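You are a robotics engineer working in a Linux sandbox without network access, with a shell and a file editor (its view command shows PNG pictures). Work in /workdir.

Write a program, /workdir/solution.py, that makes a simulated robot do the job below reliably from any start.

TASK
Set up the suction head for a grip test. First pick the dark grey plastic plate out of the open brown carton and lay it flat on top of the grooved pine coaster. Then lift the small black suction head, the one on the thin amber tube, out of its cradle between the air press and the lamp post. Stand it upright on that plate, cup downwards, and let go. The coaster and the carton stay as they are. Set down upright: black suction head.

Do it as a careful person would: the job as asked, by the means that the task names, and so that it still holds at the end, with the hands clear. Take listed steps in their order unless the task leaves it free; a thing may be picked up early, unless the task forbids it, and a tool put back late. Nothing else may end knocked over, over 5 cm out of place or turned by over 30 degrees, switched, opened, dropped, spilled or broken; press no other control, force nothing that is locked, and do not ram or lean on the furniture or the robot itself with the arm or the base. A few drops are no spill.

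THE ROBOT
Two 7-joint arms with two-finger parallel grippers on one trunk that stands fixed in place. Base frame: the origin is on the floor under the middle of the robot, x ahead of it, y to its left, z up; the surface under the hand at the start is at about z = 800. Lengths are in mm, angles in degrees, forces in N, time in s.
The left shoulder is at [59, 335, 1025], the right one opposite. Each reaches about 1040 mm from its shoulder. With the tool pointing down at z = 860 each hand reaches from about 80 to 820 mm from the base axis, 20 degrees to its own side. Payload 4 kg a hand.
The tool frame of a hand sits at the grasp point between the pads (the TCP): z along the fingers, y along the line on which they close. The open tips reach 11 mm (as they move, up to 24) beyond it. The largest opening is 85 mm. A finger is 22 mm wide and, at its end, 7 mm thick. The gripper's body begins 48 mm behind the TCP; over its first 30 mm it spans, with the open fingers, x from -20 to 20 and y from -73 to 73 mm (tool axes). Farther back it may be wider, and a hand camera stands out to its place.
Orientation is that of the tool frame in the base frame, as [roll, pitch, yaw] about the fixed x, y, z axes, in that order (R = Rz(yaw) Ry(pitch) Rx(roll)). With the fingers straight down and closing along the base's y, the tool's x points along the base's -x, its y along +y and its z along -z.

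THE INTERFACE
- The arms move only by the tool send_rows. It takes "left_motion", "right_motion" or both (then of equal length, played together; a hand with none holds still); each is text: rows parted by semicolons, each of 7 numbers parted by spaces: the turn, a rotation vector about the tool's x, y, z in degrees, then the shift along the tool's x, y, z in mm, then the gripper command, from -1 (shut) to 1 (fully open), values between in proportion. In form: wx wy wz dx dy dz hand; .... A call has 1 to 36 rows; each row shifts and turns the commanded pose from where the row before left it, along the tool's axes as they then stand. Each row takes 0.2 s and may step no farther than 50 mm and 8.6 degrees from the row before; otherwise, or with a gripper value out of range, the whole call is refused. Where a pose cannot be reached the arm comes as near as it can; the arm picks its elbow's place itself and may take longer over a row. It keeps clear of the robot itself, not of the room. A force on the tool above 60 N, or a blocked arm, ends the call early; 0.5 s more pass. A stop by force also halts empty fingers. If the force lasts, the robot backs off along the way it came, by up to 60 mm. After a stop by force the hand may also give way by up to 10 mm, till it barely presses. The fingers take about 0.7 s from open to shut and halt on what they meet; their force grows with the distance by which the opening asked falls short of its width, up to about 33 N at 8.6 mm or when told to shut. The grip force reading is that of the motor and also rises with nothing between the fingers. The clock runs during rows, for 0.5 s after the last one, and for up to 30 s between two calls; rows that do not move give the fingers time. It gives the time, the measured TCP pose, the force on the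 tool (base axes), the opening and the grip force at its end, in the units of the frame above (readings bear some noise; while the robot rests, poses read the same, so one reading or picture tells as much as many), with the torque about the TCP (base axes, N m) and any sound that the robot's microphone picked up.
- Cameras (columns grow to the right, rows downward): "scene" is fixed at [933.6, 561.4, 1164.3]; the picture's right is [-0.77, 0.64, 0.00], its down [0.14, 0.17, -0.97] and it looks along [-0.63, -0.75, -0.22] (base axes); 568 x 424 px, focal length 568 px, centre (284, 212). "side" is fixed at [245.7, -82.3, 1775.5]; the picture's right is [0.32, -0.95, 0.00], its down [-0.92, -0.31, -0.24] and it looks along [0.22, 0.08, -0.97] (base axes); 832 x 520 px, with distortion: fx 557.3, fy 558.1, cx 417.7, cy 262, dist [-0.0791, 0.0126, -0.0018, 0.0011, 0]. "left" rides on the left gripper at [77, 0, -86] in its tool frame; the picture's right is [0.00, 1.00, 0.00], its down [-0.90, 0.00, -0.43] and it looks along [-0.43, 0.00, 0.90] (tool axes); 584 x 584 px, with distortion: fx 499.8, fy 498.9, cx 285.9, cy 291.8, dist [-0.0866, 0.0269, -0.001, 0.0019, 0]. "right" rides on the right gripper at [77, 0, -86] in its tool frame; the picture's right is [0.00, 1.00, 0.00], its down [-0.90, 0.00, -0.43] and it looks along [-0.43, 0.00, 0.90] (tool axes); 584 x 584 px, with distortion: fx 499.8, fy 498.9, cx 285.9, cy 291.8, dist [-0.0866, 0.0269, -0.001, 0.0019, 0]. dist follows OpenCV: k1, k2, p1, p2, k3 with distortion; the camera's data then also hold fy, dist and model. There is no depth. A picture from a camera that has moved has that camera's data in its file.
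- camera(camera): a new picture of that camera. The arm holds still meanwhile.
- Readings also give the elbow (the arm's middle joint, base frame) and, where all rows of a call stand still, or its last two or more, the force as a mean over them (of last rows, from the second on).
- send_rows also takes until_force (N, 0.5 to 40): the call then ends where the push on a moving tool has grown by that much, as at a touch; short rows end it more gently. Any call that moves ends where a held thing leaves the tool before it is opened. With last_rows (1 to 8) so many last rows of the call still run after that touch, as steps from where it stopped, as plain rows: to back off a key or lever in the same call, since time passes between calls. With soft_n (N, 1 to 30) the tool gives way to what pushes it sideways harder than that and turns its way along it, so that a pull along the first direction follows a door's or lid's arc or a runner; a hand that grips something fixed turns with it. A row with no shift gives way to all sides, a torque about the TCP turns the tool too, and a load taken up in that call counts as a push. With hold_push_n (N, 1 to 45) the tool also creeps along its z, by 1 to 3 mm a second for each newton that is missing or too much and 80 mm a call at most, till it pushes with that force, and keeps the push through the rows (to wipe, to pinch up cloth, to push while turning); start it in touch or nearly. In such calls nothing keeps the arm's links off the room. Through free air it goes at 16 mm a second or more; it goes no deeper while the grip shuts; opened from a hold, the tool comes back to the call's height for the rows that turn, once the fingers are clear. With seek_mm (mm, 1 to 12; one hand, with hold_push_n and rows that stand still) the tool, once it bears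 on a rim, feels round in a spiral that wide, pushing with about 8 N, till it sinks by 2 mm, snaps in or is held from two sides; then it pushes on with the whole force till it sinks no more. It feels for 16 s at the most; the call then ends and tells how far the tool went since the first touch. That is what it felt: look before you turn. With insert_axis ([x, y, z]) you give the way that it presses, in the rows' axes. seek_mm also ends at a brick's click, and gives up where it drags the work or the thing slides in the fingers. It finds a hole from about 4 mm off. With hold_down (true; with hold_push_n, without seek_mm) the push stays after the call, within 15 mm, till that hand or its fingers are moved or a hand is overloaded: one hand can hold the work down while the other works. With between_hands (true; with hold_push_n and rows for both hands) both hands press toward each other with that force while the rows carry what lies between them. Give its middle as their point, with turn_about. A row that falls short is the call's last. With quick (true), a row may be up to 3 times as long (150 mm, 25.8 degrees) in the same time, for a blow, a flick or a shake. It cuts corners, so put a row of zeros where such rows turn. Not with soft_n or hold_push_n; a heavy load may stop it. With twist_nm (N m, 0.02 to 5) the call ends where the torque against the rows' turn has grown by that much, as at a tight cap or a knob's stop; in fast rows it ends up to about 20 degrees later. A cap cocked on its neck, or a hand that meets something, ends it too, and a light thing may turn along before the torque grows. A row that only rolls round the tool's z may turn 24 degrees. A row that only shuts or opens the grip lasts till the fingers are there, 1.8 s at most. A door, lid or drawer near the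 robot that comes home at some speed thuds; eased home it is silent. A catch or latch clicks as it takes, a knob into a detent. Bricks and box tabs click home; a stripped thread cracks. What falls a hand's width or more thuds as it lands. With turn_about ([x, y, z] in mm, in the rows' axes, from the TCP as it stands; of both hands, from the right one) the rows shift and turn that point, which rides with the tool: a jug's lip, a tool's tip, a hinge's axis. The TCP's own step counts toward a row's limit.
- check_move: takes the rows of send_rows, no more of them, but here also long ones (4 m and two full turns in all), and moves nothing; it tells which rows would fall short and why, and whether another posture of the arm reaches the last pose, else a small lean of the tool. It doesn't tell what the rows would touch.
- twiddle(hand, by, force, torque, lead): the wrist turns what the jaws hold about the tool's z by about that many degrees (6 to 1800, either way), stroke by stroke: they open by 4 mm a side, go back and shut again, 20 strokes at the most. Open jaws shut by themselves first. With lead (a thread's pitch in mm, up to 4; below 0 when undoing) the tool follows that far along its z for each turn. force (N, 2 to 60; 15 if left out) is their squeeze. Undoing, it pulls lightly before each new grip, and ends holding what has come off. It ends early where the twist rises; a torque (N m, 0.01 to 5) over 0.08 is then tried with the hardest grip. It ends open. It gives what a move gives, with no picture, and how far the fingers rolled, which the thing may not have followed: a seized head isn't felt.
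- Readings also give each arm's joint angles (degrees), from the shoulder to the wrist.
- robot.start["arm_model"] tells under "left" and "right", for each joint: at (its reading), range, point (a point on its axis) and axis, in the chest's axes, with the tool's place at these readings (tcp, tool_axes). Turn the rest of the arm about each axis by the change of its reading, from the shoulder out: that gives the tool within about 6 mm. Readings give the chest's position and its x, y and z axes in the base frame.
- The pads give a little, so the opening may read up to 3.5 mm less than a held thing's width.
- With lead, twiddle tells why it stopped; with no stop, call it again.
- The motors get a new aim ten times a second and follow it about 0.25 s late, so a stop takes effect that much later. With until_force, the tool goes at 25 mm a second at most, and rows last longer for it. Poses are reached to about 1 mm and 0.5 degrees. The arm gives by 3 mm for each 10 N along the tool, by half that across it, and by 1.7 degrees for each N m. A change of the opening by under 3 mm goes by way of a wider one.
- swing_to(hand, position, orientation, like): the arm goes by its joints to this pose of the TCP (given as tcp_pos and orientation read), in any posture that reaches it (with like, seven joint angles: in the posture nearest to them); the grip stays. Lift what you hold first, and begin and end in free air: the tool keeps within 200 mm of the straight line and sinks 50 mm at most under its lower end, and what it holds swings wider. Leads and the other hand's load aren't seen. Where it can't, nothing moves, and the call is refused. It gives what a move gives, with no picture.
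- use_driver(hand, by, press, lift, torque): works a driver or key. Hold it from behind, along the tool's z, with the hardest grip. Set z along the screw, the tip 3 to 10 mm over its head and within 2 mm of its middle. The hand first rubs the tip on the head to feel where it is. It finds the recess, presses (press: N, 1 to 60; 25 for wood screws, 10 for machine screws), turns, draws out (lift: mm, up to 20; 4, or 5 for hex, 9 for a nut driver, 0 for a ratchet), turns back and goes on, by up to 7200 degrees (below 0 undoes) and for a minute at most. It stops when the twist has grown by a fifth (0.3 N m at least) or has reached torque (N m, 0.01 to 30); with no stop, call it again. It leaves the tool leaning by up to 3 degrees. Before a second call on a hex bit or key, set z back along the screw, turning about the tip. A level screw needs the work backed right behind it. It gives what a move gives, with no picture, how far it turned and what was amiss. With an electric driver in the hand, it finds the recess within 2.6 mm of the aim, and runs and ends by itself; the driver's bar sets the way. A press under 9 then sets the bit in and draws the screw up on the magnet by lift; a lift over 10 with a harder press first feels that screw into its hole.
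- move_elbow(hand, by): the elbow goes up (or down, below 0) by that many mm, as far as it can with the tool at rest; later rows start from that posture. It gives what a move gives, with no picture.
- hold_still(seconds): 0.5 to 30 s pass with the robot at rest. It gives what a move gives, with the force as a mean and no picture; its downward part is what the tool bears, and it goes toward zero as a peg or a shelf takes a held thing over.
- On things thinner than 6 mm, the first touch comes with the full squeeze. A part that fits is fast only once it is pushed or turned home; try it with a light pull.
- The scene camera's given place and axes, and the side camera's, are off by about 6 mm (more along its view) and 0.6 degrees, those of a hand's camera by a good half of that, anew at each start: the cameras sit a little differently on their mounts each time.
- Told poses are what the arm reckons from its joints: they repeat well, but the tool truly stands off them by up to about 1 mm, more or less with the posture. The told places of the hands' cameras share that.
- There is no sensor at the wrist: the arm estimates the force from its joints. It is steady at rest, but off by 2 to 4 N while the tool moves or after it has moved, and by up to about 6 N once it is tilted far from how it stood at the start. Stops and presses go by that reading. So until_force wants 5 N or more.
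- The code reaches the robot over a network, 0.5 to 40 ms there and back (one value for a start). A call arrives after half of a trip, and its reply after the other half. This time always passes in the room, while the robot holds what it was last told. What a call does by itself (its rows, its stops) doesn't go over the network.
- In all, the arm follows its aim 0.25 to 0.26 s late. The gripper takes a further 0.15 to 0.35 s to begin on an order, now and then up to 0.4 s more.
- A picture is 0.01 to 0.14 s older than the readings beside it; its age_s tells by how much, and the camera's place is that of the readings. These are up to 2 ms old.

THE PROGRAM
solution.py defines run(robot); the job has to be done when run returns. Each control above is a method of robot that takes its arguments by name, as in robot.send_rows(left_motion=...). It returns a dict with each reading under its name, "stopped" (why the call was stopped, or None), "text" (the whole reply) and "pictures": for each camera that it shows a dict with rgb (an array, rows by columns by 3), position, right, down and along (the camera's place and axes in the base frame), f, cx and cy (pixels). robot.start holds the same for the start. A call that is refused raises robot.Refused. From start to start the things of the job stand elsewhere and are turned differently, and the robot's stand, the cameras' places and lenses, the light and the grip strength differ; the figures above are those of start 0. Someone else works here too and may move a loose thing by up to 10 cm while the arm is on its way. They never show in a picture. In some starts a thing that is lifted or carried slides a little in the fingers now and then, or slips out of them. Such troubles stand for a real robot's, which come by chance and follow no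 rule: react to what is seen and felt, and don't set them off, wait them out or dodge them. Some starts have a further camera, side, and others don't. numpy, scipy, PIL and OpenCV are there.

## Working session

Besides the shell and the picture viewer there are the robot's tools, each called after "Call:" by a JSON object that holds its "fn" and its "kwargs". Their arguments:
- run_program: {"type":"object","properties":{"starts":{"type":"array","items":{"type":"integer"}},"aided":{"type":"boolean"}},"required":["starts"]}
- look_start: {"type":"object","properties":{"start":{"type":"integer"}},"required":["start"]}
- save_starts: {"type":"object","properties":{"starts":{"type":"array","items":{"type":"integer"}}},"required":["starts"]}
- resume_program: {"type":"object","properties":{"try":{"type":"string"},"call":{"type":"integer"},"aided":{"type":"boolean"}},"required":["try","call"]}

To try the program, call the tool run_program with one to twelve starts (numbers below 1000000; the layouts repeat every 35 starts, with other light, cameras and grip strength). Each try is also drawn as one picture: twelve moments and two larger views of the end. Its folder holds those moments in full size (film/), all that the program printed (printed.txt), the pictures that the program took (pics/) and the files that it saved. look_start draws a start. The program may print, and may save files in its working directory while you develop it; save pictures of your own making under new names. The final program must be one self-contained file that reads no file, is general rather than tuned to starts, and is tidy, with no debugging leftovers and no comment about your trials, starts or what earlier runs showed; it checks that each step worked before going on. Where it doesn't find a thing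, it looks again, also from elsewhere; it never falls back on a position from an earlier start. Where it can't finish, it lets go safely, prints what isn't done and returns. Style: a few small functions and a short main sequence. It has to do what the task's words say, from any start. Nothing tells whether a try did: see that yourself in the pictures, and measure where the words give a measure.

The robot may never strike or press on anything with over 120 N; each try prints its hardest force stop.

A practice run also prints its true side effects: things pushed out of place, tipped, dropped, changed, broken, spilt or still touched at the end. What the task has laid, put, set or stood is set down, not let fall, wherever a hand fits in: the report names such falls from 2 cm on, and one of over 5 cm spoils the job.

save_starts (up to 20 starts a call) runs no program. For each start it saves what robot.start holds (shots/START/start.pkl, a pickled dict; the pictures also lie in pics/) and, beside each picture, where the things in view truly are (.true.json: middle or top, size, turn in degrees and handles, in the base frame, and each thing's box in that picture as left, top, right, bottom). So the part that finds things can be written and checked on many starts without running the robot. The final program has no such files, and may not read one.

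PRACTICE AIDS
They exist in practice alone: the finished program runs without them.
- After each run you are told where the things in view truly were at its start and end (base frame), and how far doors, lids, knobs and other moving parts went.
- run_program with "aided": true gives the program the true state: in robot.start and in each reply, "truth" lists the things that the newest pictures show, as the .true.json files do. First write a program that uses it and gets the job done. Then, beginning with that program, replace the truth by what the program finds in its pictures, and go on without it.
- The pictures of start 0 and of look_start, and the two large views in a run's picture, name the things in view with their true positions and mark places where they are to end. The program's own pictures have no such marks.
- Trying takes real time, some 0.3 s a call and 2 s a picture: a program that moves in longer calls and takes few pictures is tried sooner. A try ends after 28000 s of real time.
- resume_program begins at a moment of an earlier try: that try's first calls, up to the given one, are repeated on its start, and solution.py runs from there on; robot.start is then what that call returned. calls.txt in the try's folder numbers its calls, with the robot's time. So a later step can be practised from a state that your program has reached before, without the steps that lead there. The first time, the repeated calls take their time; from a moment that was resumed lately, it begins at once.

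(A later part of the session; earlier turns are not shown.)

Call:
{"fn": "run_program", "kwargs": {"starts": [125,126,127,128,129,130,131,132,133,134,135,136], "aided": false}}

```text
start 125: the program ran to its end; ended at 70 s after 46 calls; force stops 0; side effects: none; picture: runs/015_start125/film.png
truly, at the start (base frame, mm): grey plastic plate middle [360.0, 95.0, 811.0], turned -90.0 degrees; grooved pine coaster middle [669.0, -115.0, 864.0], turned -90.0 degrees; black suction head middle [653.0, -245.0, 885.0], turned -90.0 degrees; press platen middle [651.0, 7.0, 946.0], slid to -0.0 (shut 0.0, open 70.0); coaster carton middle [360.0, 95.0, 822.0], turned -90.0 degrees; pine blank middle [572.0, 297.0, 834.0], turned -88.0 degrees; pine blank middle [571.0, 297.0, 822.0], turned -88.0 degrees; pine blank middle [572.0, 297.0, 810.0], turned -90.0 degrees; clamp pad middle [527.0, -84.0, 830.0], slid to -0.0 (shut 0.0, open 30.0); blue parts box middle [570.0, 355.0, 822.0], turned -90.0 degrees; pine blank middle [569.0, 412.0, 834.0], turned -89.0 degrees; pine blank middle [571.0, 414.0, 822.0], turned -91.0 degrees; blue glue dauber middle [690.0, 295.0, 826.0], turned -80.0 degrees; pine blank middle [570.0, 412.0, 810.0], turned -88.0 degrees; cork scrap middle [607.0, -338.0, 879.0], turned -90.0 degrees; work lamp button middle [454.0, -302.0, 1541.0], slid to -0.0 (shut 0.0, open 4.0)
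truly, at the end (base frame, mm): grey plastic plate middle [671.0, -115.0, 877.0], turned -180.0 degrees; grooved pine coaster middle [669.0, -115.0, 864.0], turned -90.0 degrees; black suction head middle [682.0, -122.0, 908.0], turned -35.0 degrees; press platen middle [651.0, 7.0, 946.0], slid to -0.0 (shut 0.0, open 70.0); clamp pad middle [527.0, -84.0, 830.0], slid to -0.0 (shut 0.0, open 30.0); transfer pusher middle [681.0, -219.0, 873.0], slid to -0.0 (shut 0.0, open 122.0); cork scrap middle [607.0, -338.0, 879.0], turned -90.0 degrees; cork scrap middle [627.0, -339.0, 879.0], turned -90.0 degrees; coaster carton middle [360.0, 95.0, 822.0], turned -90.0 degrees; pine blank middle [569.0, 412.0, 834.0], turned -89.0 degrees; pine blank middle [571.0, 414.0, 822.0], turned -91.0 degrees; cork pad middle [565.0, 565.0, 811.0], turned -90.0 degrees; pine blank middle [570.0, 412.0, 810.0], turned -88.0 degrees; cork pad middle [566.0, 563.0, 808.0], turned -93.0 degrees; green cork tray middle [565.0, 565.0, 809.0], turned -90.0 degrees; short grey plastic strip middle [540.0, -368.0, 808.0], turned -90.0 degrees
truly, parts that move: press platen slides from 0 (shut) to 70 (open) mm: -0 at the start, -0 to -0 on the way, -0 at the end; clamp pad slides from 0 (shut) to 30 (open) mm: -0 at the start, -0 to -0 on the way, -0 at the end; work lamp button slides from 0 (shut) to 4 (open) mm: -0 at the start, -0 to -0 on the way, -0 at the end; transfer pusher slides from 0 (shut) to 122 (open) mm: -0 at the start, -0 to -0 on the way, -0 at the end
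Done: the suction head stands on the plate.

start 126: the program ran to its end; ended at 70 s after 46 calls; force stops 0; side effects: none; picture: runs/015_start126/film.png
truly, at the start (base frame, mm): grey plastic plate middle [364.0, 45.0, 811.0], turned -90.0 degrees; grooved pine coaster middle [669.0, -165.0, 864.0], turned -90.0 degrees; black suction head middle [653.0, -295.0, 885.0], turned -90.0 degrees; coaster carton middle [364.0, 45.0, 822.0], turned -90.0 degrees; pine blank middle [572.0, 247.0, 834.0], turned -88.0 degrees; press platen middle [651.0, -43.0, 946.0], slid to -0.0 (shut 0.0, open 70.0); pine blank middle [571.0, 247.0, 822.0], turned -88.0 degrees; pine blank middle [572.0, 247.0, 810.0], turned -90.0 degrees; clamp pad middle [527.0, -134.0, 830.0], slid to -0.0 (shut 0.0, open 30.0); blue parts box middle [570.0, 305.0, 822.0], turned -90.0 degrees; pine blank middle [569.0, 362.0, 834.0], turned -89.0 degrees; cork scrap middle [607.0, -388.0, 879.0], turned -90.0 degrees; pine blank middle [571.0, 364.0, 822.0], turned -91.0 degrees; pine blank middle [570.0, 362.0, 810.0], turned -88.0 degrees; cork scrap middle [627.0, -389.0, 879.0], turned -90.0 degrees; blue glue dauber middle [690.0, 245.0, 826.0], turned -80.0 degrees
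truly, at the end (base frame, mm): grey plastic plate middle [671.0, -167.0, 877.0], turned 180.0 degrees; grooved pine coaster middle [669.0, -165.0, 864.0], turned -90.0 degrees; black suction head middle [682.0, -175.0, 908.0], turned -35.0 degrees; press platen middle [651.0, -43.0, 946.0], slid to -0.0 (shut 0.0, open 70.0); clamp pad middle [527.0, -134.0, 830.0], slid to -0.0 (shut 0.0, open 30.0); transfer pusher middle [681.0, -269.0, 873.0], slid to -0.0 (shut 0.0, open 122.0); coaster carton middle [364.0, 45.0, 822.0], turned -90.0 degrees; cork scrap middle [607.0, -388.0, 879.0], turned -90.0 degrees; cork scrap middle [627.0, -389.0, 879.0], turned -90.0 degrees; pine blank middle [569.0, 362.0, 834.0], turned -89.0 degrees; cork pad middle [565.0, 515.0, 811.0], turned -90.0 degrees; cork pad middle [566.0, 513.0, 808.0], turned -93.0 degrees; green cork tray middle [565.0, 515.0, 809.0], turned -90.0 degrees; pine blank middle [571.0, 364.0, 822.0], turned -91.0 degrees; pine blank middle [570.0, 362.0, 810.0], turned -88.0 degrees
truly, parts that move: press platen slides from 0 (shut) to 70 (open) mm: -0 at the start, -0 to -0 on the way, -0 at the end; clamp pad slides from 0 (shut) to 30 (open) mm: -0 at the start, -0 to -0 on the way, -0 at the end; transfer pusher slides from 0 (shut) to 122 (open) mm: -0 at the start, -0 to -0 on the way, -0 at the end; fittings drawer slides from 0 (shut) to 340 (open) mm: 0 at the start, 0 to 0 on the way, 0 at the end; packing drawer slides from 0 (shut) to 340 (open) mm: 0 at the start, 0 to 0 on the way, 0 at the end
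Done: the suction head stands on the plate.

start 127: the program ran to its end; ended at 71 s after 46 calls; force stops 0; side effects: none; picture: runs/015_start127/film.png
truly, at the start (base frame, mm): grey plastic plate middle [366.0, 95.0, 811.0], turned -90.0 degrees; grooved pine coaster middle [669.0, -115.0, 864.0], turned -90.0 degrees; black suction head middle [653.0, -245.0, 885.0], turned -90.0 degrees; pine blank middle [572.0, 297.0, 834.0], turned -88.0 degrees; pine blank middle [571.0, 297.0, 822.0], turned -88.0 degrees; pine blank middle [572.0, 297.0, 810.0], turned -90.0 degrees; blue parts box middle [570.0, 355.0, 822.0], turned -90.0 degrees; press platen middle [651.0, 7.0, 946.0], slid to -0.0 (shut 0.0, open 70.0); pine blank middle [569.0, 412.0, 834.0], turned -89.0 degrees; coaster carton middle [366.0, 95.0, 822.0], turned -90.0 degrees; pine blank middle [571.0, 414.0, 822.0], turned -91.0 degrees; pine blank middle [570.0, 412.0, 810.0], turned -88.0 degrees; blue glue dauber middle [690.0, 295.0, 826.0], turned -80.0 degrees; cork glue pot middle [693.0, 390.0, 815.0], turned -90.0 degrees; clamp pad middle [527.0, -84.0, 830.0], slid to -0.0 (shut 0.0, open 30.0); cork scrap middle [607.0, -338.0, 879.0], turned -90.0 degrees
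truly, at the end (base frame, mm): grey plastic plate middle [671.0, -114.0, 877.0], turned 180.0 degrees; grooved pine coaster middle [669.0, -115.0, 864.0], turned -90.0 degrees; black suction head middle [682.0, -122.0, 908.0], turned -35.0 degrees; press platen middle [651.0, 7.0, 946.0], slid to -0.0 (shut 0.0, open 70.0); clamp pad middle [527.0, -84.0, 830.0], slid to -0.0 (shut 0.0, open 30.0); transfer pusher middle [681.0, -219.0, 873.0], slid to -0.0 (shut 0.0, open 122.0); cork scrap middle [607.0, -338.0, 879.0], turned -90.0 degrees; cork scrap middle [627.0, -339.0, 879.0], turned -90.0 degrees; coaster carton middle [365.0, 95.0, 822.0], turned -90.0 degrees; pine blank middle [569.0, 412.0, 834.0], turned -89.0 degrees; pine blank middle [571.0, 414.0, 822.0], turned -91.0 degrees; cork pad middle [565.0, 565.0, 811.0], turned -90.0 degrees; pine blank middle [570.0, 412.0, 810.0], turned -88.0 degrees; cork pad middle [566.0, 563.0, 808.0], turned -93.0 degrees; green cork tray middle [565.0, 565.0, 809.0], turned -90.0 degrees; short grey plastic strip middle [546.0, -368.0, 808.0], turned -90.0 degrees
truly, parts that move: press platen slides from 0 (shut) to 70 (open) mm: -0 at the start, -0 to -0 on the way, -0 at the end; clamp pad slides from 0 (shut) to 30 (open) mm: -0 at the start, -0 to -0 on the way, -0 at the end; transfer pusher slides from 0 (shut) to 122 (open) mm: -0 at the start, -0 to -0 on the way, -0 at the end; work lamp button slides from 0 (shut) to 4 (open) mm: -0 at the start, -0 to -0 on the way, -0 at the end; fittings drawer slides from 0 (shut) to 340 (open) mm: 0 at the start, 0 to 0 on the way, 0 at the end; packing drawer slides from 0 (shut) to 340 (open) mm: 0 at the start, 0 to 0 on the way, 0 at the end
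Done: the suction head stands on the plate.

start 128: the program ran to its end; ended at 89 s after 58 calls; force stops 0; side effects: none; picture: runs/015_start128/film.png
truly, at the start (base frame, mm): grey plastic plate middle [349.0, 45.0, 811.0], turned -90.0 degrees; grooved pine coaster middle [669.0, -165.0, 864.0], turned -90.0 degrees; black suction head middle [653.0, -295.0, 885.0], turned -90.0 degrees; clamp pad middle [527.0, -134.0, 830.0], slid to -0.0 (shut 0.0, open 30.0); cork scrap middle [607.0, -388.0, 879.0], turned -90.0 degrees; cork scrap middle [627.0, -389.0, 879.0], turned -90.0 degrees; short grey plastic strip middle [529.0, -418.0, 808.0], turned -90.0 degrees; coaster carton middle [349.0, 45.0, 822.0], turned -90.0 degrees; clear acrylic offcut middle [444.0, -404.0, 755.0], turned -108.0 degrees; transfer pusher middle [681.0, -269.0, 873.0], slid to -0.0 (shut 0.0, open 122.0); press platen middle [651.0, -43.0, 946.0], slid to -0.0 (shut 0.0, open 70.0); long grey plastic bar middle [529.0, -481.0, 809.0], turned -90.0 degrees; pine blank middle [572.0, 247.0, 834.0], turned -88.0 degrees; pine blank middle [571.0, 247.0, 822.0], turned -88.0 degrees; pine blank middle [572.0, 247.0, 810.0], turned -90.0 degrees
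truly, at the end (base frame, mm): grey plastic plate middle [671.0, -166.0, 877.0], turned -180.0 degrees; grooved pine coaster middle [670.0, -165.0, 864.0], turned -90.0 degrees; black suction head middle [681.0, -174.0, 908.0], turned -35.0 degrees; press platen middle [651.0, -43.0, 946.0], slid to -0.0 (shut 0.0, open 70.0); clamp pad middle [527.0, -134.0, 830.0], slid to -0.0 (shut 0.0, open 30.0); transfer pusher middle [681.0, -269.0, 873.0], slid to -0.0 (shut 0.0, open 122.0); coaster carton middle [349.0, 45.0, 822.0], turned -90.0 degrees; cork scrap middle [607.0, -388.0, 879.0], turned -90.0 degrees; pine blank middle [569.0, 362.0, 834.0], turned -89.0 degrees; cork pad middle [565.0, 515.0, 811.0], turned -90.0 degrees; cork scrap middle [627.0, -389.0, 879.0], turned -90.0 degrees; cork pad middle [566.0, 513.0, 808.0], turned -93.0 degrees; green cork tray middle [565.0, 515.0, 809.0], turned -90.0 degrees; pine blank middle [571.0, 364.0, 822.0], turned -91.0 degrees; pine blank middle [570.0, 362.0, 810.0], turned -88.0 degrees; pine blank middle [572.0, 247.0, 834.0], turned -88.0 degrees
truly, parts that move: clamp pad slides from 0 (shut) to 30 (open) mm: -0 at the start, -0 to -0 on the way, -0 at the end; transfer pusher slides from 0 (shut) to 122 (open) mm: -0 at the start, -0 to -0 on the way, -0 at the end; press platen slides from 0 (shut) to 70 (open) mm: -0 at the start, -0 to -0 on the way, -0 at the end
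The plate has slid in the fingers; taking a new grip on the bench.
Done: the suction head stands on the plate.

start 129: the program ran to its end; ended at 72 s after 46 calls; force stops 0; side effects: none; picture: runs/015_start129/film.png
truly, at the start (base frame, mm): grey plastic plate middle [414.0, 45.0, 811.0], turned -90.0 degrees; grooved pine coaster middle [719.0, -164.0, 864.0], turned -90.0 degrees; black suction head middle [703.0, -295.0, 885.0], turned -90.0 degrees; coaster carton middle [414.0, 45.0, 822.0], turned -90.0 degrees; clamp pad middle [577.0, -134.0, 830.0], slid to -0.0 (shut 0.0, open 30.0); pine blank middle [622.0, 247.0, 834.0], turned -88.0 degrees; press platen middle [701.0, -43.0, 946.0], slid to -0.0 (shut 0.0, open 70.0); pine blank middle [621.0, 247.0, 822.0], turned -88.0 degrees; pine blank middle [622.0, 247.0, 810.0], turned -90.0 degrees; cork scrap middle [657.0, -387.0, 879.0], turned -90.0 degrees; blue parts box middle [620.0, 305.0, 822.0], turned -90.0 degrees; cork scrap middle [677.0, -389.0, 879.0], turned -90.0 degrees; transfer pusher middle [731.0, -269.0, 873.0], slid to -0.0 (shut 0.0, open 122.0); clear acrylic offcut middle [494.0, -404.0, 755.0], turned -108.0 degrees; short grey plastic strip middle [594.0, -418.0, 808.0], turned -90.0 degrees; pine blank middle [619.0, 362.0, 834.0], turned -89.0 degrees
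truly, at the end (base frame, mm): grey plastic plate middle [723.0, -164.0, 877.0], turned 180.0 degrees; grooved pine coaster middle [719.0, -164.0, 864.0], turned -90.0 degrees; black suction head middle [733.0, -172.0, 908.0], turned -37.0 degrees; press platen middle [701.0, -43.0, 946.0], slid to -0.0 (shut 0.0, open 70.0); clamp pad middle [577.0, -134.0, 830.0], slid to -0.0 (shut 0.0, open 30.0); coaster carton middle [414.0, 45.0, 822.0], turned -90.0 degrees; transfer pusher middle [731.0, -269.0, 873.0], slid to -0.0 (shut 0.0, open 122.0); cork scrap middle [657.0, -387.0, 879.0], turned -90.0 degrees; cork scrap middle [677.0, -389.0, 879.0], turned -90.0 degrees; pine blank middle [619.0, 362.0, 834.0], turned -89.0 degrees; cork pad middle [615.0, 515.0, 811.0], turned -90.0 degrees; green cork tray middle [615.0, 515.0, 809.0], turned -90.0 degrees
truly, parts that move: clamp pad slides from 0 (shut) to 30 (open) mm: -0 at the start, -0 to -0 on the way, -0 at the end; press platen slides from 0 (shut) to 70 (open) mm: -0 at the start, -0 to -0 on the way, -0 at the end; transfer pusher slides from 0 (shut) to 122 (open) mm: -0 at the start, -0 to -0 on the way, -0 at the end; fittings drawer slides from 0 (shut) to 340 (open) mm: 0 at the start, 0 to 0 on the way, 0 at the end; packing drawer slides from 0 (shut) to 340 (open) mm: 0 at the start, 0 to 0 on the way, 0 at the end; feeder pusher slides from 0 (shut) to 106 (open) mm: -0 at the start, -0 to -0 on the way, -0 at the end
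Done: the suction head stands on the plate.

start 130: the program ran to its end; ended at 72 s after 46 calls; force stops 0; side effects: none; picture: runs/015_start130/film.png
truly, at the start (base frame, mm): grey plastic plate middle [356.0, 45.0, 811.0], turned -90.0 degrees; grooved pine coaster middle [669.0, -165.0, 864.0], turned -90.0 degrees; black suction head middle [653.0, -295.0, 885.0], turned -90.0 degrees; press platen middle [651.0, -43.0, 946.0], slid to -0.0 (shut 0.0, open 70.0); coaster carton middle [356.0, 45.0, 822.0], turned -90.0 degrees; pine blank middle [572.0, 247.0, 834.0], turned -88.0 degrees; pine blank middle [571.0, 247.0, 822.0], turned -88.0 degrees; pine blank middle [572.0, 247.0, 810.0], turned -90.0 degrees; clamp pad middle [527.0, -134.0, 830.0], slid to -0.0 (shut 0.0, open 30.0); blue parts box middle [570.0, 305.0, 822.0], turned -90.0 degrees; cork scrap middle [607.0, -388.0, 879.0], turned -90.0 degrees; cork scrap middle [627.0, -389.0, 879.0], turned -90.0 degrees; pine blank middle [569.0, 362.0, 834.0], turned -89.0 degrees; blue glue dauber middle [690.0, 245.0, 826.0], turned -80.0 degrees; pine blank middle [571.0, 364.0, 822.0], turned -91.0 degrees; transfer pusher middle [681.0, -269.0, 873.0], slid to -0.0 (shut 0.0, open 122.0)
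truly, at the end (base frame, mm): grey plastic plate middle [672.0, -164.0, 877.0], turned 180.0 degrees; grooved pine coaster middle [669.0, -165.0, 864.0], turned -90.0 degrees; black suction head middle [683.0, -171.0, 908.0], turned -35.0 degrees; press platen middle [651.0, -43.0, 946.0], slid to -0.0 (shut 0.0, open 70.0); clamp pad middle [527.0, -134.0, 830.0], slid to -0.0 (shut 0.0, open 30.0); transfer pusher middle [681.0, -269.0, 873.0], slid to -0.0 (shut 0.0, open 122.0); coaster carton middle [356.0, 45.0, 822.0], turned -90.0 degrees; cork scrap middle [607.0, -388.0, 879.0], turned -90.0 degrees; pine blank middle [569.0, 362.0, 834.0], turned -89.0 degrees; cork pad middle [565.0, 515.0, 811.0], turned -90.0 degrees; cork scrap middle [627.0, -389.0, 879.0], turned -90.0 degrees; cork pad middle [566.0, 513.0, 808.0], turned -93.0 degrees; green cork tray middle [565.0, 515.0, 809.0], turned -90.0 degrees; pine blank middle [571.0, 364.0, 822.0], turned -91.0 degrees; pine blank middle [570.0, 362.0, 810.0], turned -88.0 degrees
truly, parts that move: press platen slides from 0 (shut) to 70 (open) mm: -0 at the start, -0 to -0 on the way, -0 at the end; clamp pad slides from 0 (shut) to 30 (open) mm: -0 at the start, -0 to -0 on the way, -0 at the end; transfer pusher slides from 0 (shut) to 122 (open) mm: -0 at the start, -0 to -0 on the way, -0 at the end; red swing clamp lever turns from 0 (shut) to 85 (open) degrees: 85 at the start, 85 to 85 on the way, 85 at the end
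Done: the suction head stands on the plate.

start 131: the program ran to its end; ended at 71 s after 46 calls; force stops 0; side effects: none; picture: runs/015_start131/film.png
truly, at the start (base frame, mm): grey plastic plate middle [356.0, 95.0, 811.0], turned -90.0 degrees; grooved pine coaster middle [669.0, -115.0, 864.0], turned -90.0 degrees; black suction head middle [653.0, -245.0, 885.0], turned -90.0 degrees; coaster carton middle [356.0, 95.0, 822.0], turned -90.0 degrees; pine blank middle [572.0, 297.0, 834.0], turned -88.0 degrees; pine blank middle [571.0, 297.0, 822.0], turned -88.0 degrees; pine blank middle [572.0, 297.0, 810.0], turned -90.0 degrees; press platen middle [651.0, 7.0, 946.0], slid to -0.0 (shut 0.0, open 70.0); blue parts box middle [570.0, 355.0, 822.0], turned -90.0 degrees; clamp pad middle [527.0, -84.0, 830.0], slid to -0.0 (shut 0.0, open 30.0); pine blank middle [569.0, 412.0, 834.0], turned -89.0 degrees; cork scrap middle [607.0, -338.0, 879.0], turned -90.0 degrees; pine blank middle [571.0, 414.0, 822.0], turned -91.0 degrees; pine blank middle [570.0, 412.0, 810.0], turned -88.0 degrees; cork scrap middle [627.0, -339.0, 879.0], turned -90.0 degrees; transfer pusher middle [681.0, -219.0, 873.0], slid to -0.0 (shut 0.0, open 122.0)
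truly, at the end (base frame, mm): grey plastic plate middle [672.0, -116.0, 877.0], turned 179.0 degrees; grooved pine coaster middle [670.0, -115.0, 864.0], turned -90.0 degrees; black suction head middle [681.0, -124.0, 908.0], turned -36.0 degrees; press platen middle [651.0, 7.0, 946.0], slid to -0.0 (shut 0.0, open 70.0); clamp pad middle [527.0, -84.0, 830.0], slid to -0.0 (shut 0.0, open 30.0); transfer pusher middle [681.0, -219.0, 873.0], slid to -0.0 (shut 0.0, open 122.0); cork scrap middle [607.0, -338.0, 879.0], turned -90.0 degrees; cork scrap middle [627.0, -339.0, 879.0], turned -90.0 degrees; coaster carton middle [356.0, 95.0, 822.0], turned -90.0 degrees; pine blank middle [569.0, 412.0, 834.0], turned -89.0 degrees; pine blank middle [571.0, 414.0, 822.0], turned -91.0 degrees; pine blank middle [570.0, 412.0, 810.0], turned -88.0 degrees; green cork tray middle [565.0, 565.0, 809.0], turned -90.0 degrees; blue parts box middle [570.0, 355.0, 822.0], turned -90.0 degrees; pine blank middle [572.0, 297.0, 834.0], turned -88.0 degrees; pine blank middle [571.0, 297.0, 822.0], turned -88.0 degrees
truly, parts that move: press platen slides from 0 (shut) to 70 (open) mm: -0 at the start, -0 to -0 on the way, -0 at the end; clamp pad slides from 0 (shut) to 30 (open) mm: -0 at the start, -0 to -0 on the way, -0 at the end; transfer pusher slides from 0 (shut) to 122 (open) mm: -0 at the start, -0 to -0 on the way, -0 at the end; work lamp button slides from 0 (shut) to 4 (open) mm: -0 at the start, -0 to -0 on the way, -0 at the end; fittings drawer slides from 0 (shut) to 340 (open) mm: 0 at the start, 0 to 0 on the way, 0 at the end; packing drawer slides from 0 (shut) to 340 (open) mm: 0 at the start, 0 to 0 on the way, 0 at the end; feeder pusher slides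 from 0 (shut) to 106 (open) mm: -0 at the start, -0 to -0 on the way, -0 at the end
Done: the suction head stands on the plate.

start 132: the program ran to its end; ended at 89 s after 58 calls; force stops 0; side effects: none; picture: runs/015_start132/film.png
truly, at the start (base frame, mm): grey plastic plate middle [363.0, 95.0, 811.0], turned -90.0 degrees; grooved pine coaster middle [669.0, -115.0, 864.0], turned -90.0 degrees; black suction head middle [653.0, -245.0, 885.0], turned -90.0 degrees; press platen middle [651.0, 7.0, 946.0], slid to -0.0 (shut 0.0, open 70.0); coaster carton middle [363.0, 95.0, 822.0], turned -90.0 degrees; clamp pad middle [527.0, -84.0, 830.0], slid to -0.0 (shut 0.0, open 30.0); cork scrap middle [607.0, -338.0, 879.0], turned -90.0 degrees; cork scrap middle [627.0, -339.0, 879.0], turned -90.0 degrees; pine blank middle [572.0, 297.0, 834.0], turned -88.0 degrees; short grey plastic strip middle [543.0, -368.0, 808.0], turned -90.0 degrees; transfer pusher middle [681.0, -219.0, 873.0], slid to -0.0 (shut 0.0, open 122.0); pine blank middle [571.0, 297.0, 822.0], turned -88.0 degrees; pine blank middle [572.0, 297.0, 810.0], turned -90.0 degrees; clear acrylic offcut middle [444.0, -354.0, 755.0], turned -108.0 degrees; long grey plastic bar middle [543.0, -431.0, 809.0], turned -90.0 degrees; blue parts box middle [570.0, 355.0, 822.0], turned -90.0 degrees
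truly, at the end (base frame, mm): grey plastic plate middle [671.0, -115.0, 877.0], turned 179.0 degrees; grooved pine coaster middle [670.0, -115.0, 864.0], turned -90.0 degrees; black suction head middle [680.0, -125.0, 908.0], turned -37.0 degrees; press platen middle [651.0, 7.0, 946.0], slid to -0.0 (shut 0.0, open 70.0); clamp pad middle [527.0, -84.0, 830.0], slid to -0.0 (shut 0.0, open 30.0); transfer pusher middle [681.0, -219.0, 873.0], slid to -0.0 (shut 0.0, open 122.0); cork scrap middle [607.0, -338.0, 879.0], turned -90.0 degrees; cork scrap middle [627.0, -339.0, 879.0], turned -90.0 degrees; coaster carton middle [362.0, 95.0, 822.0], turned -90.0 degrees; pine blank middle [569.0, 412.0, 834.0], turned -89.0 degrees; pine blank middle [571.0, 414.0, 822.0], turned -91.0 degrees; cork pad middle [565.0, 565.0, 811.0], turned -90.0 degrees; pine blank middle [570.0, 412.0, 810.0], turned -88.0 degrees; cork pad middle [566.0, 563.0, 808.0], turned -93.0 degrees; green cork tray middle [565.0, 565.0, 809.0], turned -90.0 degrees; short grey plastic strip middle [543.0, -368.0, 808.0], turned -90.0 degrees
truly, parts that move: press platen slides from 0 (shut) to 70 (open) mm: -0 at the start, -0 to -0 on the way, -0 at the end; clamp pad slides from 0 (shut) to 30 (open) mm: -0 at the start, -0 to -0 on the way, -0 at the end; transfer pusher slides from 0 (shut) to 122 (open) mm: -0 at the start, -0 to -0 on the way, -0 at the end
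The plate has slid in the fingers; taking a new grip on the bench.
Done: the suction head stands on the plate.

start 133: the program ran to its end; ended at 91 s after 58 calls; force stops 0; side effects: none; picture: runs/015_start133/film.png
truly, at the start (base frame, mm): grey plastic plate middle [362.0, 95.0, 811.0], turned -90.0 degrees; grooved pine coaster middle [669.0, -114.0, 864.0], turned -90.0 degrees; black suction head middle [653.0, -245.0, 885.0], turned -90.0 degrees; clamp pad middle [527.0, -84.0, 830.0], slid to -0.0 (shut 0.0, open 30.0); cork scrap middle [607.0, -337.0, 879.0], turned -90.0 degrees; press platen middle [651.0, 7.0, 946.0], slid to -0.0 (shut 0.0, open 70.0); coaster carton middle [362.0, 95.0, 822.0], turned -90.0 degrees; cork scrap middle [627.0, -339.0, 879.0], turned -90.0 degrees; transfer pusher middle [681.0, -219.0, 873.0], slid to -0.0 (shut 0.0, open 122.0); short grey plastic strip middle [542.0, -368.0, 808.0], turned -90.0 degrees; pine blank middle [572.0, 297.0, 834.0], turned -88.0 degrees; pine blank middle [571.0, 297.0, 822.0], turned -88.0 degrees; clear acrylic offcut middle [444.0, -354.0, 755.0], turned -108.0 degrees; pine blank middle [572.0, 297.0, 810.0], turned -90.0 degrees; long grey plastic bar middle [542.0, -431.0, 809.0], turned -90.0 degrees; blue parts box middle [570.0, 355.0, 822.0], turned -90.0 degrees
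truly, at the end (base frame, mm): grey plastic plate middle [672.0, -115.0, 877.0], turned -180.0 degrees; grooved pine coaster middle [669.0, -115.0, 864.0], turned -90.0 degrees; black suction head middle [683.0, -124.0, 908.0], turned -35.0 degrees; press platen middle [651.0, 7.0, 946.0], slid to -0.0 (shut 0.0, open 70.0); clamp pad middle [527.0, -84.0, 830.0], slid to -0.0 (shut 0.0, open 30.0); transfer pusher middle [681.0, -219.0, 873.0], slid to -0.0 (shut 0.0, open 122.0); cork scrap middle [607.0, -337.0, 879.0], turned -90.0 degrees; cork scrap middle [627.0, -339.0, 879.0], turned -90.0 degrees; coaster carton middle [362.0, 95.0, 822.0], turned -90.0 degrees; pine blank middle [569.0, 412.0, 834.0], turned -89.0 degrees; pine blank middle [570.0, 414.0, 822.0], turned -90.0 degrees; cork pad middle [565.0, 565.0, 811.0], turned -90.0 degrees; pine blank middle [570.0, 412.0, 810.0], turned -88.0 degrees; cork pad middle [566.0, 563.0, 808.0], turned -93.0 degrees; green cork tray middle [565.0, 565.0, 809.0], turned -90.0 degrees; short grey plastic strip middle [542.0, -368.0, 808.0], turned -90.0 degrees
truly, parts that move: clamp pad slides from 0 (shut) to 30 (open) mm: -0 at the start, -0 to -0 on the way, -0 at the end; press platen slides from 0 (shut) to 70 (open) mm: -0 at the start, -0 to -0 on the way, -0 at the end; transfer pusher slides from 0 (shut) to 122 (open) mm: -0 at the start, -0 to -0 on the way, -0 at the end
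The plate has slid in the fingers; taking a new grip on the bench.
Done: the suction head stands on the plate.

start 134: the program ran to its end; ended at 73 s after 46 calls; force stops 0; side effects: none; picture: runs/015_start134/film.png
truly, at the start (base frame, mm): grey plastic plate middle [408.0, 95.0, 811.0], turned -90.0 degrees; grooved pine coaster middle [719.0, -114.0, 864.0], turned -90.0 degrees; black suction head middle [703.0, -245.0, 885.0], turned -90.0 degrees; coaster carton middle [408.0, 95.0, 822.0], turned -90.0 degrees; press platen middle [701.0, 7.0, 946.0], slid to -0.0 (shut 0.0, open 70.0); clamp pad middle [577.0, -84.0, 830.0], slid to -0.0 (shut 0.0, open 30.0); pine blank middle [622.0, 297.0, 834.0], turned -88.0 degrees; cork scrap middle [657.0, -337.0, 879.0], turned -90.0 degrees; pine blank middle [621.0, 297.0, 822.0], turned -88.0 degrees; pine blank middle [622.0, 297.0, 810.0], turned -90.0 degrees; cork scrap middle [677.0, -339.0, 879.0], turned -90.0 degrees; short grey plastic strip middle [588.0, -368.0, 808.0], turned -90.0 degrees; clear acrylic offcut middle [494.0, -354.0, 755.0], turned -108.0 degrees; blue parts box middle [620.0, 355.0, 822.0], turned -90.0 degrees; transfer pusher middle [731.0, -219.0, 873.0], slid to -0.0 (shut 0.0, open 122.0); long grey plastic bar middle [588.0, -431.0, 809.0], turned -90.0 degrees
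truly, at the end (base frame, mm): grey plastic plate middle [721.0, -114.0, 877.0], turned -180.0 degrees; grooved pine coaster middle [720.0, -115.0, 864.0], turned -90.0 degrees; black suction head middle [729.0, -122.0, 908.0], turned -34.0 degrees; press platen middle [701.0, 7.0, 946.0], slid to -0.0 (shut 0.0, open 70.0); clamp pad middle [577.0, -84.0, 830.0], slid to -0.0 (shut 0.0, open 30.0); transfer pusher middle [731.0, -219.0, 873.0], slid to -0.0 (shut 0.0, open 122.0); coaster carton middle [410.0, 96.0, 822.0], turned -90.0 degrees; cork scrap middle [657.0, -337.0, 879.0], turned -90.0 degrees; cork scrap middle [677.0, -339.0, 879.0], turned -90.0 degrees; pine blank middle [619.0, 412.0, 834.0], turned -89.0 degrees; pine blank middle [620.0, 414.0, 822.0], turned -90.0 degrees
truly, parts that move: press platen slides from 0 (shut) to 70 (open) mm: -0 at the start, -0 to -0 on the way, -0 at the end; clamp pad slides from 0 (shut) to 30 (open) mm: -0 at the start, -0 to -0 on the way, -0 at the end; transfer pusher slides from 0 (shut) to 122 (open) mm: -0 at the start, -0 to -0 on the way, -0 at the end; work lamp button slides from 0 (shut) to 4 (open) mm: -0 at the start, -0 to -0 on the way, -0 at the end; fittings drawer slides from 0 (shut) to 340 (open) mm: 0 at the start, 0 to 0 on the way, 0 at the end; feeder pusher slides from 0 (shut) to 106 (open) mm: -0 at the start, -0 to -0 on the way, -0 at the end; red swing clamp lever turns from 0 (shut) to 85 (open) degrees: 85 at the start, 85 to 85 on the way, 85 at the end
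Done: the suction head stands on the plate.

start 135: the program ran to its end; ended at 71 s after 46 calls; force stops 0; side effects: none; picture: runs/015_start135/film.png
truly, at the start (base frame, mm): grey plastic plate middle [408.0, 145.0, 811.0], turned -90.0 degrees; grooved pine coaster middle [719.0, -65.0, 864.0], turned -90.0 degrees; black suction head middle [703.0, -195.0, 885.0], turned -90.0 degrees; coaster carton middle [408.0, 145.0, 822.0], turned -90.0 degrees; clamp pad middle [577.0, -34.0, 830.0], slid to -0.0 (shut 0.0, open 30.0); cork scrap middle [657.0, -288.0, 879.0], turned -90.0 degrees; cork scrap middle [677.0, -289.0, 879.0], turned -90.0 degrees; pine blank middle [622.0, 347.0, 834.0], turned -88.0 degrees; short grey plastic strip middle [588.0, -318.0, 808.0], turned -90.0 degrees; pine blank middle [621.0, 347.0, 822.0], turned -88.0 degrees; press platen middle [701.0, 57.0, 946.0], slid to -0.0 (shut 0.0, open 70.0); transfer pusher middle [731.0, -169.0, 873.0], slid to -0.0 (shut 0.0, open 122.0); pine blank middle [622.0, 347.0, 810.0], turned -90.0 degrees; clear acrylic offcut middle [494.0, -304.0, 755.0], turned -108.0 degrees; blue parts box middle [620.0, 405.0, 822.0], turned -90.0 degrees; long grey plastic bar middle [588.0, -381.0, 809.0], turned -90.0 degrees
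truly, at the end (base frame, mm): grey plastic plate middle [721.0, -64.0, 877.0], turned 180.0 degrees; grooved pine coaster middle [719.0, -65.0, 864.0], turned -90.0 degrees; black suction head middle [729.0, -71.0, 908.0], turned -35.0 degrees; press platen middle [701.0, 57.0, 946.0], slid to -0.0 (shut 0.0, open 70.0); clamp pad middle [577.0, -34.0, 830.0], slid to -0.0 (shut 0.0, open 30.0); transfer pusher middle [731.0, -169.0, 873.0], slid to -0.0 (shut 0.0, open 122.0); cork scrap middle [657.0, -288.0, 879.0], turned -90.0 degrees; cork scrap middle [677.0, -289.0, 879.0], turned -90.0 degrees; coaster carton middle [408.0, 145.0, 822.0], turned -90.0 degrees; short grey plastic strip middle [588.0, -318.0, 808.0], turned -90.0 degrees; pine blank middle [619.0, 462.0, 834.0], turned -89.0 degrees; clear acrylic offcut middle [494.0, -304.0, 755.0], turned -108.0 degrees; pine blank middle [621.0, 464.0, 822.0], turned -91.0 degrees; long grey plastic bar middle [588.0, -381.0, 809.0], turned -90.0 degrees; pine blank middle [620.0, 462.0, 810.0], turned -88.0 degrees
truly, parts that move: clamp pad slides from 0 (shut) to 30 (open) mm: -0 at the start, -0 to -0 on the way, -0 at the end; press platen slides from 0 (shut) to 70 (open) mm: -0 at the start, -0 to -0 on the way, -0 at the end; transfer pusher slides from 0 (shut) to 122 (open) mm: -0 at the start, -0 to -0 on the way, -0 at the end; feeder pusher slides from 0 (shut) to 106 (open) mm: -0 at the start, -0 to -0 on the way, -0 at the end; red swing clamp lever turns from 0 (shut) to 85 (open) degrees: 85 at the start, 85 to 85 on the way, 85 at the end
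Done: the suction head stands on the plate.

start 136: the program ran to its end; ended at 90 s after 58 calls; force stops 0; side effects: none; picture: runs/015_start136/film.png
truly, at the start (base frame, mm): grey plastic plate middle [360.0, 95.0, 811.0], turned -90.0 degrees; grooved pine coaster middle [669.0, -115.0, 864.0], turned -90.0 degrees; black suction head middle [653.0, -245.0, 885.0], turned -90.0 degrees; clamp pad middle [527.0, -84.0, 830.0], slid to -0.0 (shut 0.0, open 30.0); press platen middle [651.0, 7.0, 946.0], slid to -0.0 (shut 0.0, open 70.0); cork scrap middle [607.0, -338.0, 879.0], turned -90.0 degrees; transfer pusher middle [681.0, -219.0, 873.0], slid to -0.0 (shut 0.0, open 122.0); cork scrap middle [627.0, -339.0, 879.0], turned -90.0 degrees; coaster carton middle [360.0, 95.0, 822.0], turned -90.0 degrees; short grey plastic strip middle [540.0, -368.0, 808.0], turned -90.0 degrees; clear acrylic offcut middle [444.0, -354.0, 755.0], turned -108.0 degrees; pine blank middle [572.0, 297.0, 834.0], turned -88.0 degrees; pine blank middle [571.0, 297.0, 822.0], turned -88.0 degrees; long grey plastic bar middle [540.0, -431.0, 809.0], turned -90.0 degrees; pine blank middle [572.0, 297.0, 810.0], turned -90.0 degrees; blue parts box middle [570.0, 355.0, 822.0], turned -90.0 degrees
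truly, at the end (base frame, mm): grey plastic plate middle [668.0, -116.0, 877.0], turned 180.0 degrees; grooved pine coaster middle [670.0, -115.0, 864.0], turned -90.0 degrees; black suction head middle [679.0, -125.0, 908.0], turned -35.0 degrees; press platen middle [651.0, 7.0, 946.0], slid to -0.0 (shut 0.0, open 70.0); clamp pad middle [527.0, -84.0, 830.0], slid to -0.0 (shut 0.0, open 30.0); transfer pusher middle [681.0, -219.0, 873.0], slid to -0.0 (shut 0.0, open 122.0); cork scrap middle [607.0, -338.0, 879.0], turned -90.0 degrees; cork scrap middle [627.0, -339.0, 879.0], turned -90.0 degrees; coaster carton middle [360.0, 95.0, 822.0], turned -90.0 degrees; pine blank middle [569.0, 412.0, 834.0], turned -89.0 degrees; pine blank middle [571.0, 414.0, 822.0], turned -91.0 degrees; cork pad middle [565.0, 565.0, 811.0], turned -90.0 degrees; pine blank middle [570.0, 412.0, 810.0], turned -88.0 degrees; cork pad middle [566.0, 563.0, 808.0], turned -93.0 degrees; cork pad middle [566.0, 566.0, 805.0], turned -88.0 degrees; green cork tray middle [565.0, 565.0, 809.0], turned -90.0 degrees
truly, parts that move: clamp pad slides from 0 (shut) to 30 (open) mm: -0 at the start, -0 to -0 on the way, -0 at the end; press platen slides from 0 (shut) to 70 (open) mm: -0 at the start, -0 to -0 on the way, -0 at the end; transfer pusher slides from 0 (shut) to 122 (open) mm: -0 at the start, -0 to -0 on the way, -0 at the end; feeder pusher slides from 0 (shut) to 106 (open) mm: -0 at the start, -0 to -0 on the way, -0 at the end
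The plate has slid in the fingers; taking a new grip on the bench.
Done: the suction head stands on the plate.
```

```bash
cd /workdir; python st.py runs/015_* | cut -c1-200; cat p1.py p2.py | diff - prog.py && echo same; wc -l prog.py
```

```text
015_start125 69.7 1 T893.4 T893.5 rel? T937.1 T937.2 rel? OK
015_start126 70.5 -1 T893.5 T893.5 rel? T937.2 T937.2 rel? OK
015_start127 70.7 -1 T893.7 T893.7 rel? T937.6 T937.6 rel? OK
015_start128 88.6 5 The plate has slid in the fingers; taking a new grip on the  T828.7 T828.7 rel? T893.5 T893.5 rel? T937.5 T937.5 rel? OK
015_start129 72.3 0 T893.6 T893.4 rel? T939.7 T939.7 rel? OK
015_start130 71.9 0 T893.8 T893.8 rel? T937.4 T937.5 rel? OK
015_start131 71.3 1 T896.3 T896.7 rel? T936.7 T936.7 rel? OK
015_start132 89.1 5 The plate has slid in the fingers; taking a new grip on the  T828.3 T828.7 rel? T899.4 T899.4 rel? T941.4 T941.5 rel? OK
015_start133 90.7 5 The plate has slid in the fingers; taking a new grip on the  T830.2 T829.8 rel? T902.8 T902.9 rel? T941.4 T941.4 rel? OK
015_start134 73.0 0 T893.0 T893.2 rel? T937.4 T937.4 rel? OK
015_start135 71.3 0 T892.9 n892.6 rel? T937.5 T937.3 rel? OK
015_start136 89.8 7 The plate has slid in the fingers; taking a new grip on the  T831.0 T830.7 rel? T902.1 T902.1 rel? T936.9 T936.9 rel? OK
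('fingers', (10, 10, 14, 0, 0, 0), 0) 12 [0. 0. 0. 0.] [0. 0. 0. 0.] [0. 0. 0. 0.] 0.66 0.7
('coaster', (130, 150, 0, 0, 0, 45), 1250) 12 [0. 0. 0. 0.] [0. 0. 0. 0.] [0. 0. 0. 0.] 0.52 0.59
('plate', (115, 130, 0, 0, 0, 90), 0) 12 [0. 0. 0. 0.] [0. 0. 0. 0.] [0. 0. 0. 0.] 0.58 0.67
('plate', (40, 40, 0, 0, 0, 30), 0) 16 [0. 0. 0. 0.] [0. 0. 0. 0.] [0. 0. 0. 0.] 0.65 0.75
('plate', (4, 2, 10, 0, 4, 0), 0) 12 [0. 0. 0. 0.] [0. 0. 0. 0.] [0. 0. 0. 0.] 0.5 0.63
('coaster', (100, 100, 0, 0, 0, 30), 1100) 12 [0. 0. 0. 0.] [0. 0. 0. 0.] [0. 0. 0. 0.] 0.49 0.59
('plate', (30, 30, 0, 0, 0, 30), 0) 12 [0. 0. 0. 0.] [0. 0. 0. 0.] [0. 0. 0. 0.] 0.6 0.72
('suction head', (70, 70, 0, 0, 0, 60), 0) 12 [0. 0. 0. 0.] [0. 0. 0. 0.] [0. 0. 0. 0.] 0.61 0.68
('suction head', (12, 12, 0, 0, 0, 0), 0) 12 [0. 0. 0. 0.] [0. 0. 0. 0.] [0. 0. 0. 0.] 0.46 0.54
('suction head', (12, 12, 0, 0, 0, 25), 0) 12 [0. 0. 0. 0.] [0. 0. 0. 0.] [0. 0. 0. 0.] 0.38 0.47
same
491 prog.py
```

```bash
cd /workdir && for s in 127 132 134; do python lg.py -c runs/015_start$s | sed -n 9,17p | cut -c1-130; echo; done; sed -n 1,200p kin.py | grep -n -A40 "def clear" | head -60
```

```text
  17.7 send_ [ 378.2   73.6 1048.9 -179.9   -9.7   90.8] w 85.3 F [-0.5  0.3 -1. ]   
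    fit 4 plate [364.   96.1 818.7   0.    0.   90.3] 0.63 err None tilt None
  20.1 send_ [ 365.4   92.9  891.7 -179.9  -10.2   90.1] w 60.5 F [-0.1  2.  -0.4]   
    fit 5 plate [366.7  94.5 818.7   0.    0.   90.2] 0.7 err None tilt None
  21.6 send_ [365.7  91.4 887.4 179.6 -10.1  90.3] w 60.5 F [-0.1 -0.4 -0.3]   
  24.7 send_ [ 367.9   91.1  826.8 -179.7   -9.7   90.2] w 60.5 F [-1.1  1.9 -0.2] {'until_force': 9}  
  26.5 send_ [ 367.9   91.1  827.7 -179.9   -9.8   90.1] w 50.8 F [0.2 0.8 0.9]   
  28.4 send_ [ 366.7   91.   889.2 -180.   -10.2   90.1] w 50.8 F [ 0.   1.7 -2.1]   
  30.2 send_ [395.5 -46.7 889.1 179.8  -9.8  51. ] w 50.8 F [ 0.5  0.7 -1.3]   

  18.8 send_ [ 382.2   74.8 1050.8 -179.9   -9.8   90. ] w 85.2 F [-2.   2.  -1.5]   
    fit 4 plate [363.6  97.6 818.7   0.    0.   89.9] 0.63 err None tilt None
  21.4 send_ [ 363.7   95.4  890.9 -180.   -10.    90. ] w 60.5 F [ 0.   2.8 -0.1]   
    fit 5 plate [362.5  95.8 818.7   0.    0.   89.9] 0.7 err None tilt None
  22.8 send_ [ 362.3   92.1  887.8 -180.   -10.1   90. ] w 60.0 F [-1.8  0.8 -0.2]   
  25.9 send_ [ 363.2   91.8  826.6 -179.9  -10.1   89.5] w 60.5 F [-2.7  1.8 -0.8] {'until_force': 9}  
  27.8 send_ [362.5  92.4 826.8 180.  -10.   89.4] w 51.1 F [-0.4  1.  -0.5]   
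  29.7 send_ [362.4  91.9 890.3 179.9 -10.   90. ] w 51.1 F [-0.5  0.2 -0.7]   
  31.4 send_ [ 397.2  -44.6  889.  -179.9   -9.7   50. ] w 50.9 F [-0.6  2.5 -2.4]   

  19.2 send_ [ 426.9   72.8 1049.5 -179.8   -9.9   90.2] w 85.2 F [ 2.6  0.3 -1.5]   
    fit 4 plate [407.4  94.1 818.7   0.    0.   90.5] 0.61 err None tilt None
  21.7 send_ [ 407.3   90.1  892.2 -179.9  -10.    90.4] w 60.5 F [ 0.4 -0.2  0.7]   
    fit 5 plate [407.4  94.5 818.7   0.    0.   90.4] 0.7 err None tilt None
  23.2 send_ [ 407.5   91.5  887.5 -179.9  -10.    90.4] w 60.0 F [ 1.2 -1.3  0.4]   
  26.3 send_ [408.2  90.3 825.8 179.7 -10.3  90.5] w 60.0 F [ 1.4 -0.1  1.2] {'until_force': 9}  
  28.1 send_ [408.1  90.7 826.8 179.7 -10.3  90.4] w 51.2 F [ 1.5 -0.7 -0.6]   
  30.0 send_ [ 406.9   90.7  888.5 -179.9   -9.9   90.4] w 51.2 F [-0.5 -0.1 -2. ]   
  31.8 send_ [443.6 -47.2 890.7 180.   -9.8  50.5] w 51.2 F [ 1.9  0.5 -0.4]   

51:def clear(arm,q,o):
52-    S=spheres(arm,q); out={}
53-    for k,(lo,hi) in BOX.items():
54-        d=np.linalg.norm(S[:,:3]-np.clip(S[:,:3],np.add(lo,o),np.add(hi,o)),axis=1)-S[:,3]
55-        k=k[:4] if k.startswith('beam') else k; out[k]=min(out.get(k,1e9),d.min())
56-    return out
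57-def wrap(q): return (np.array(q)+180)%360-180
```

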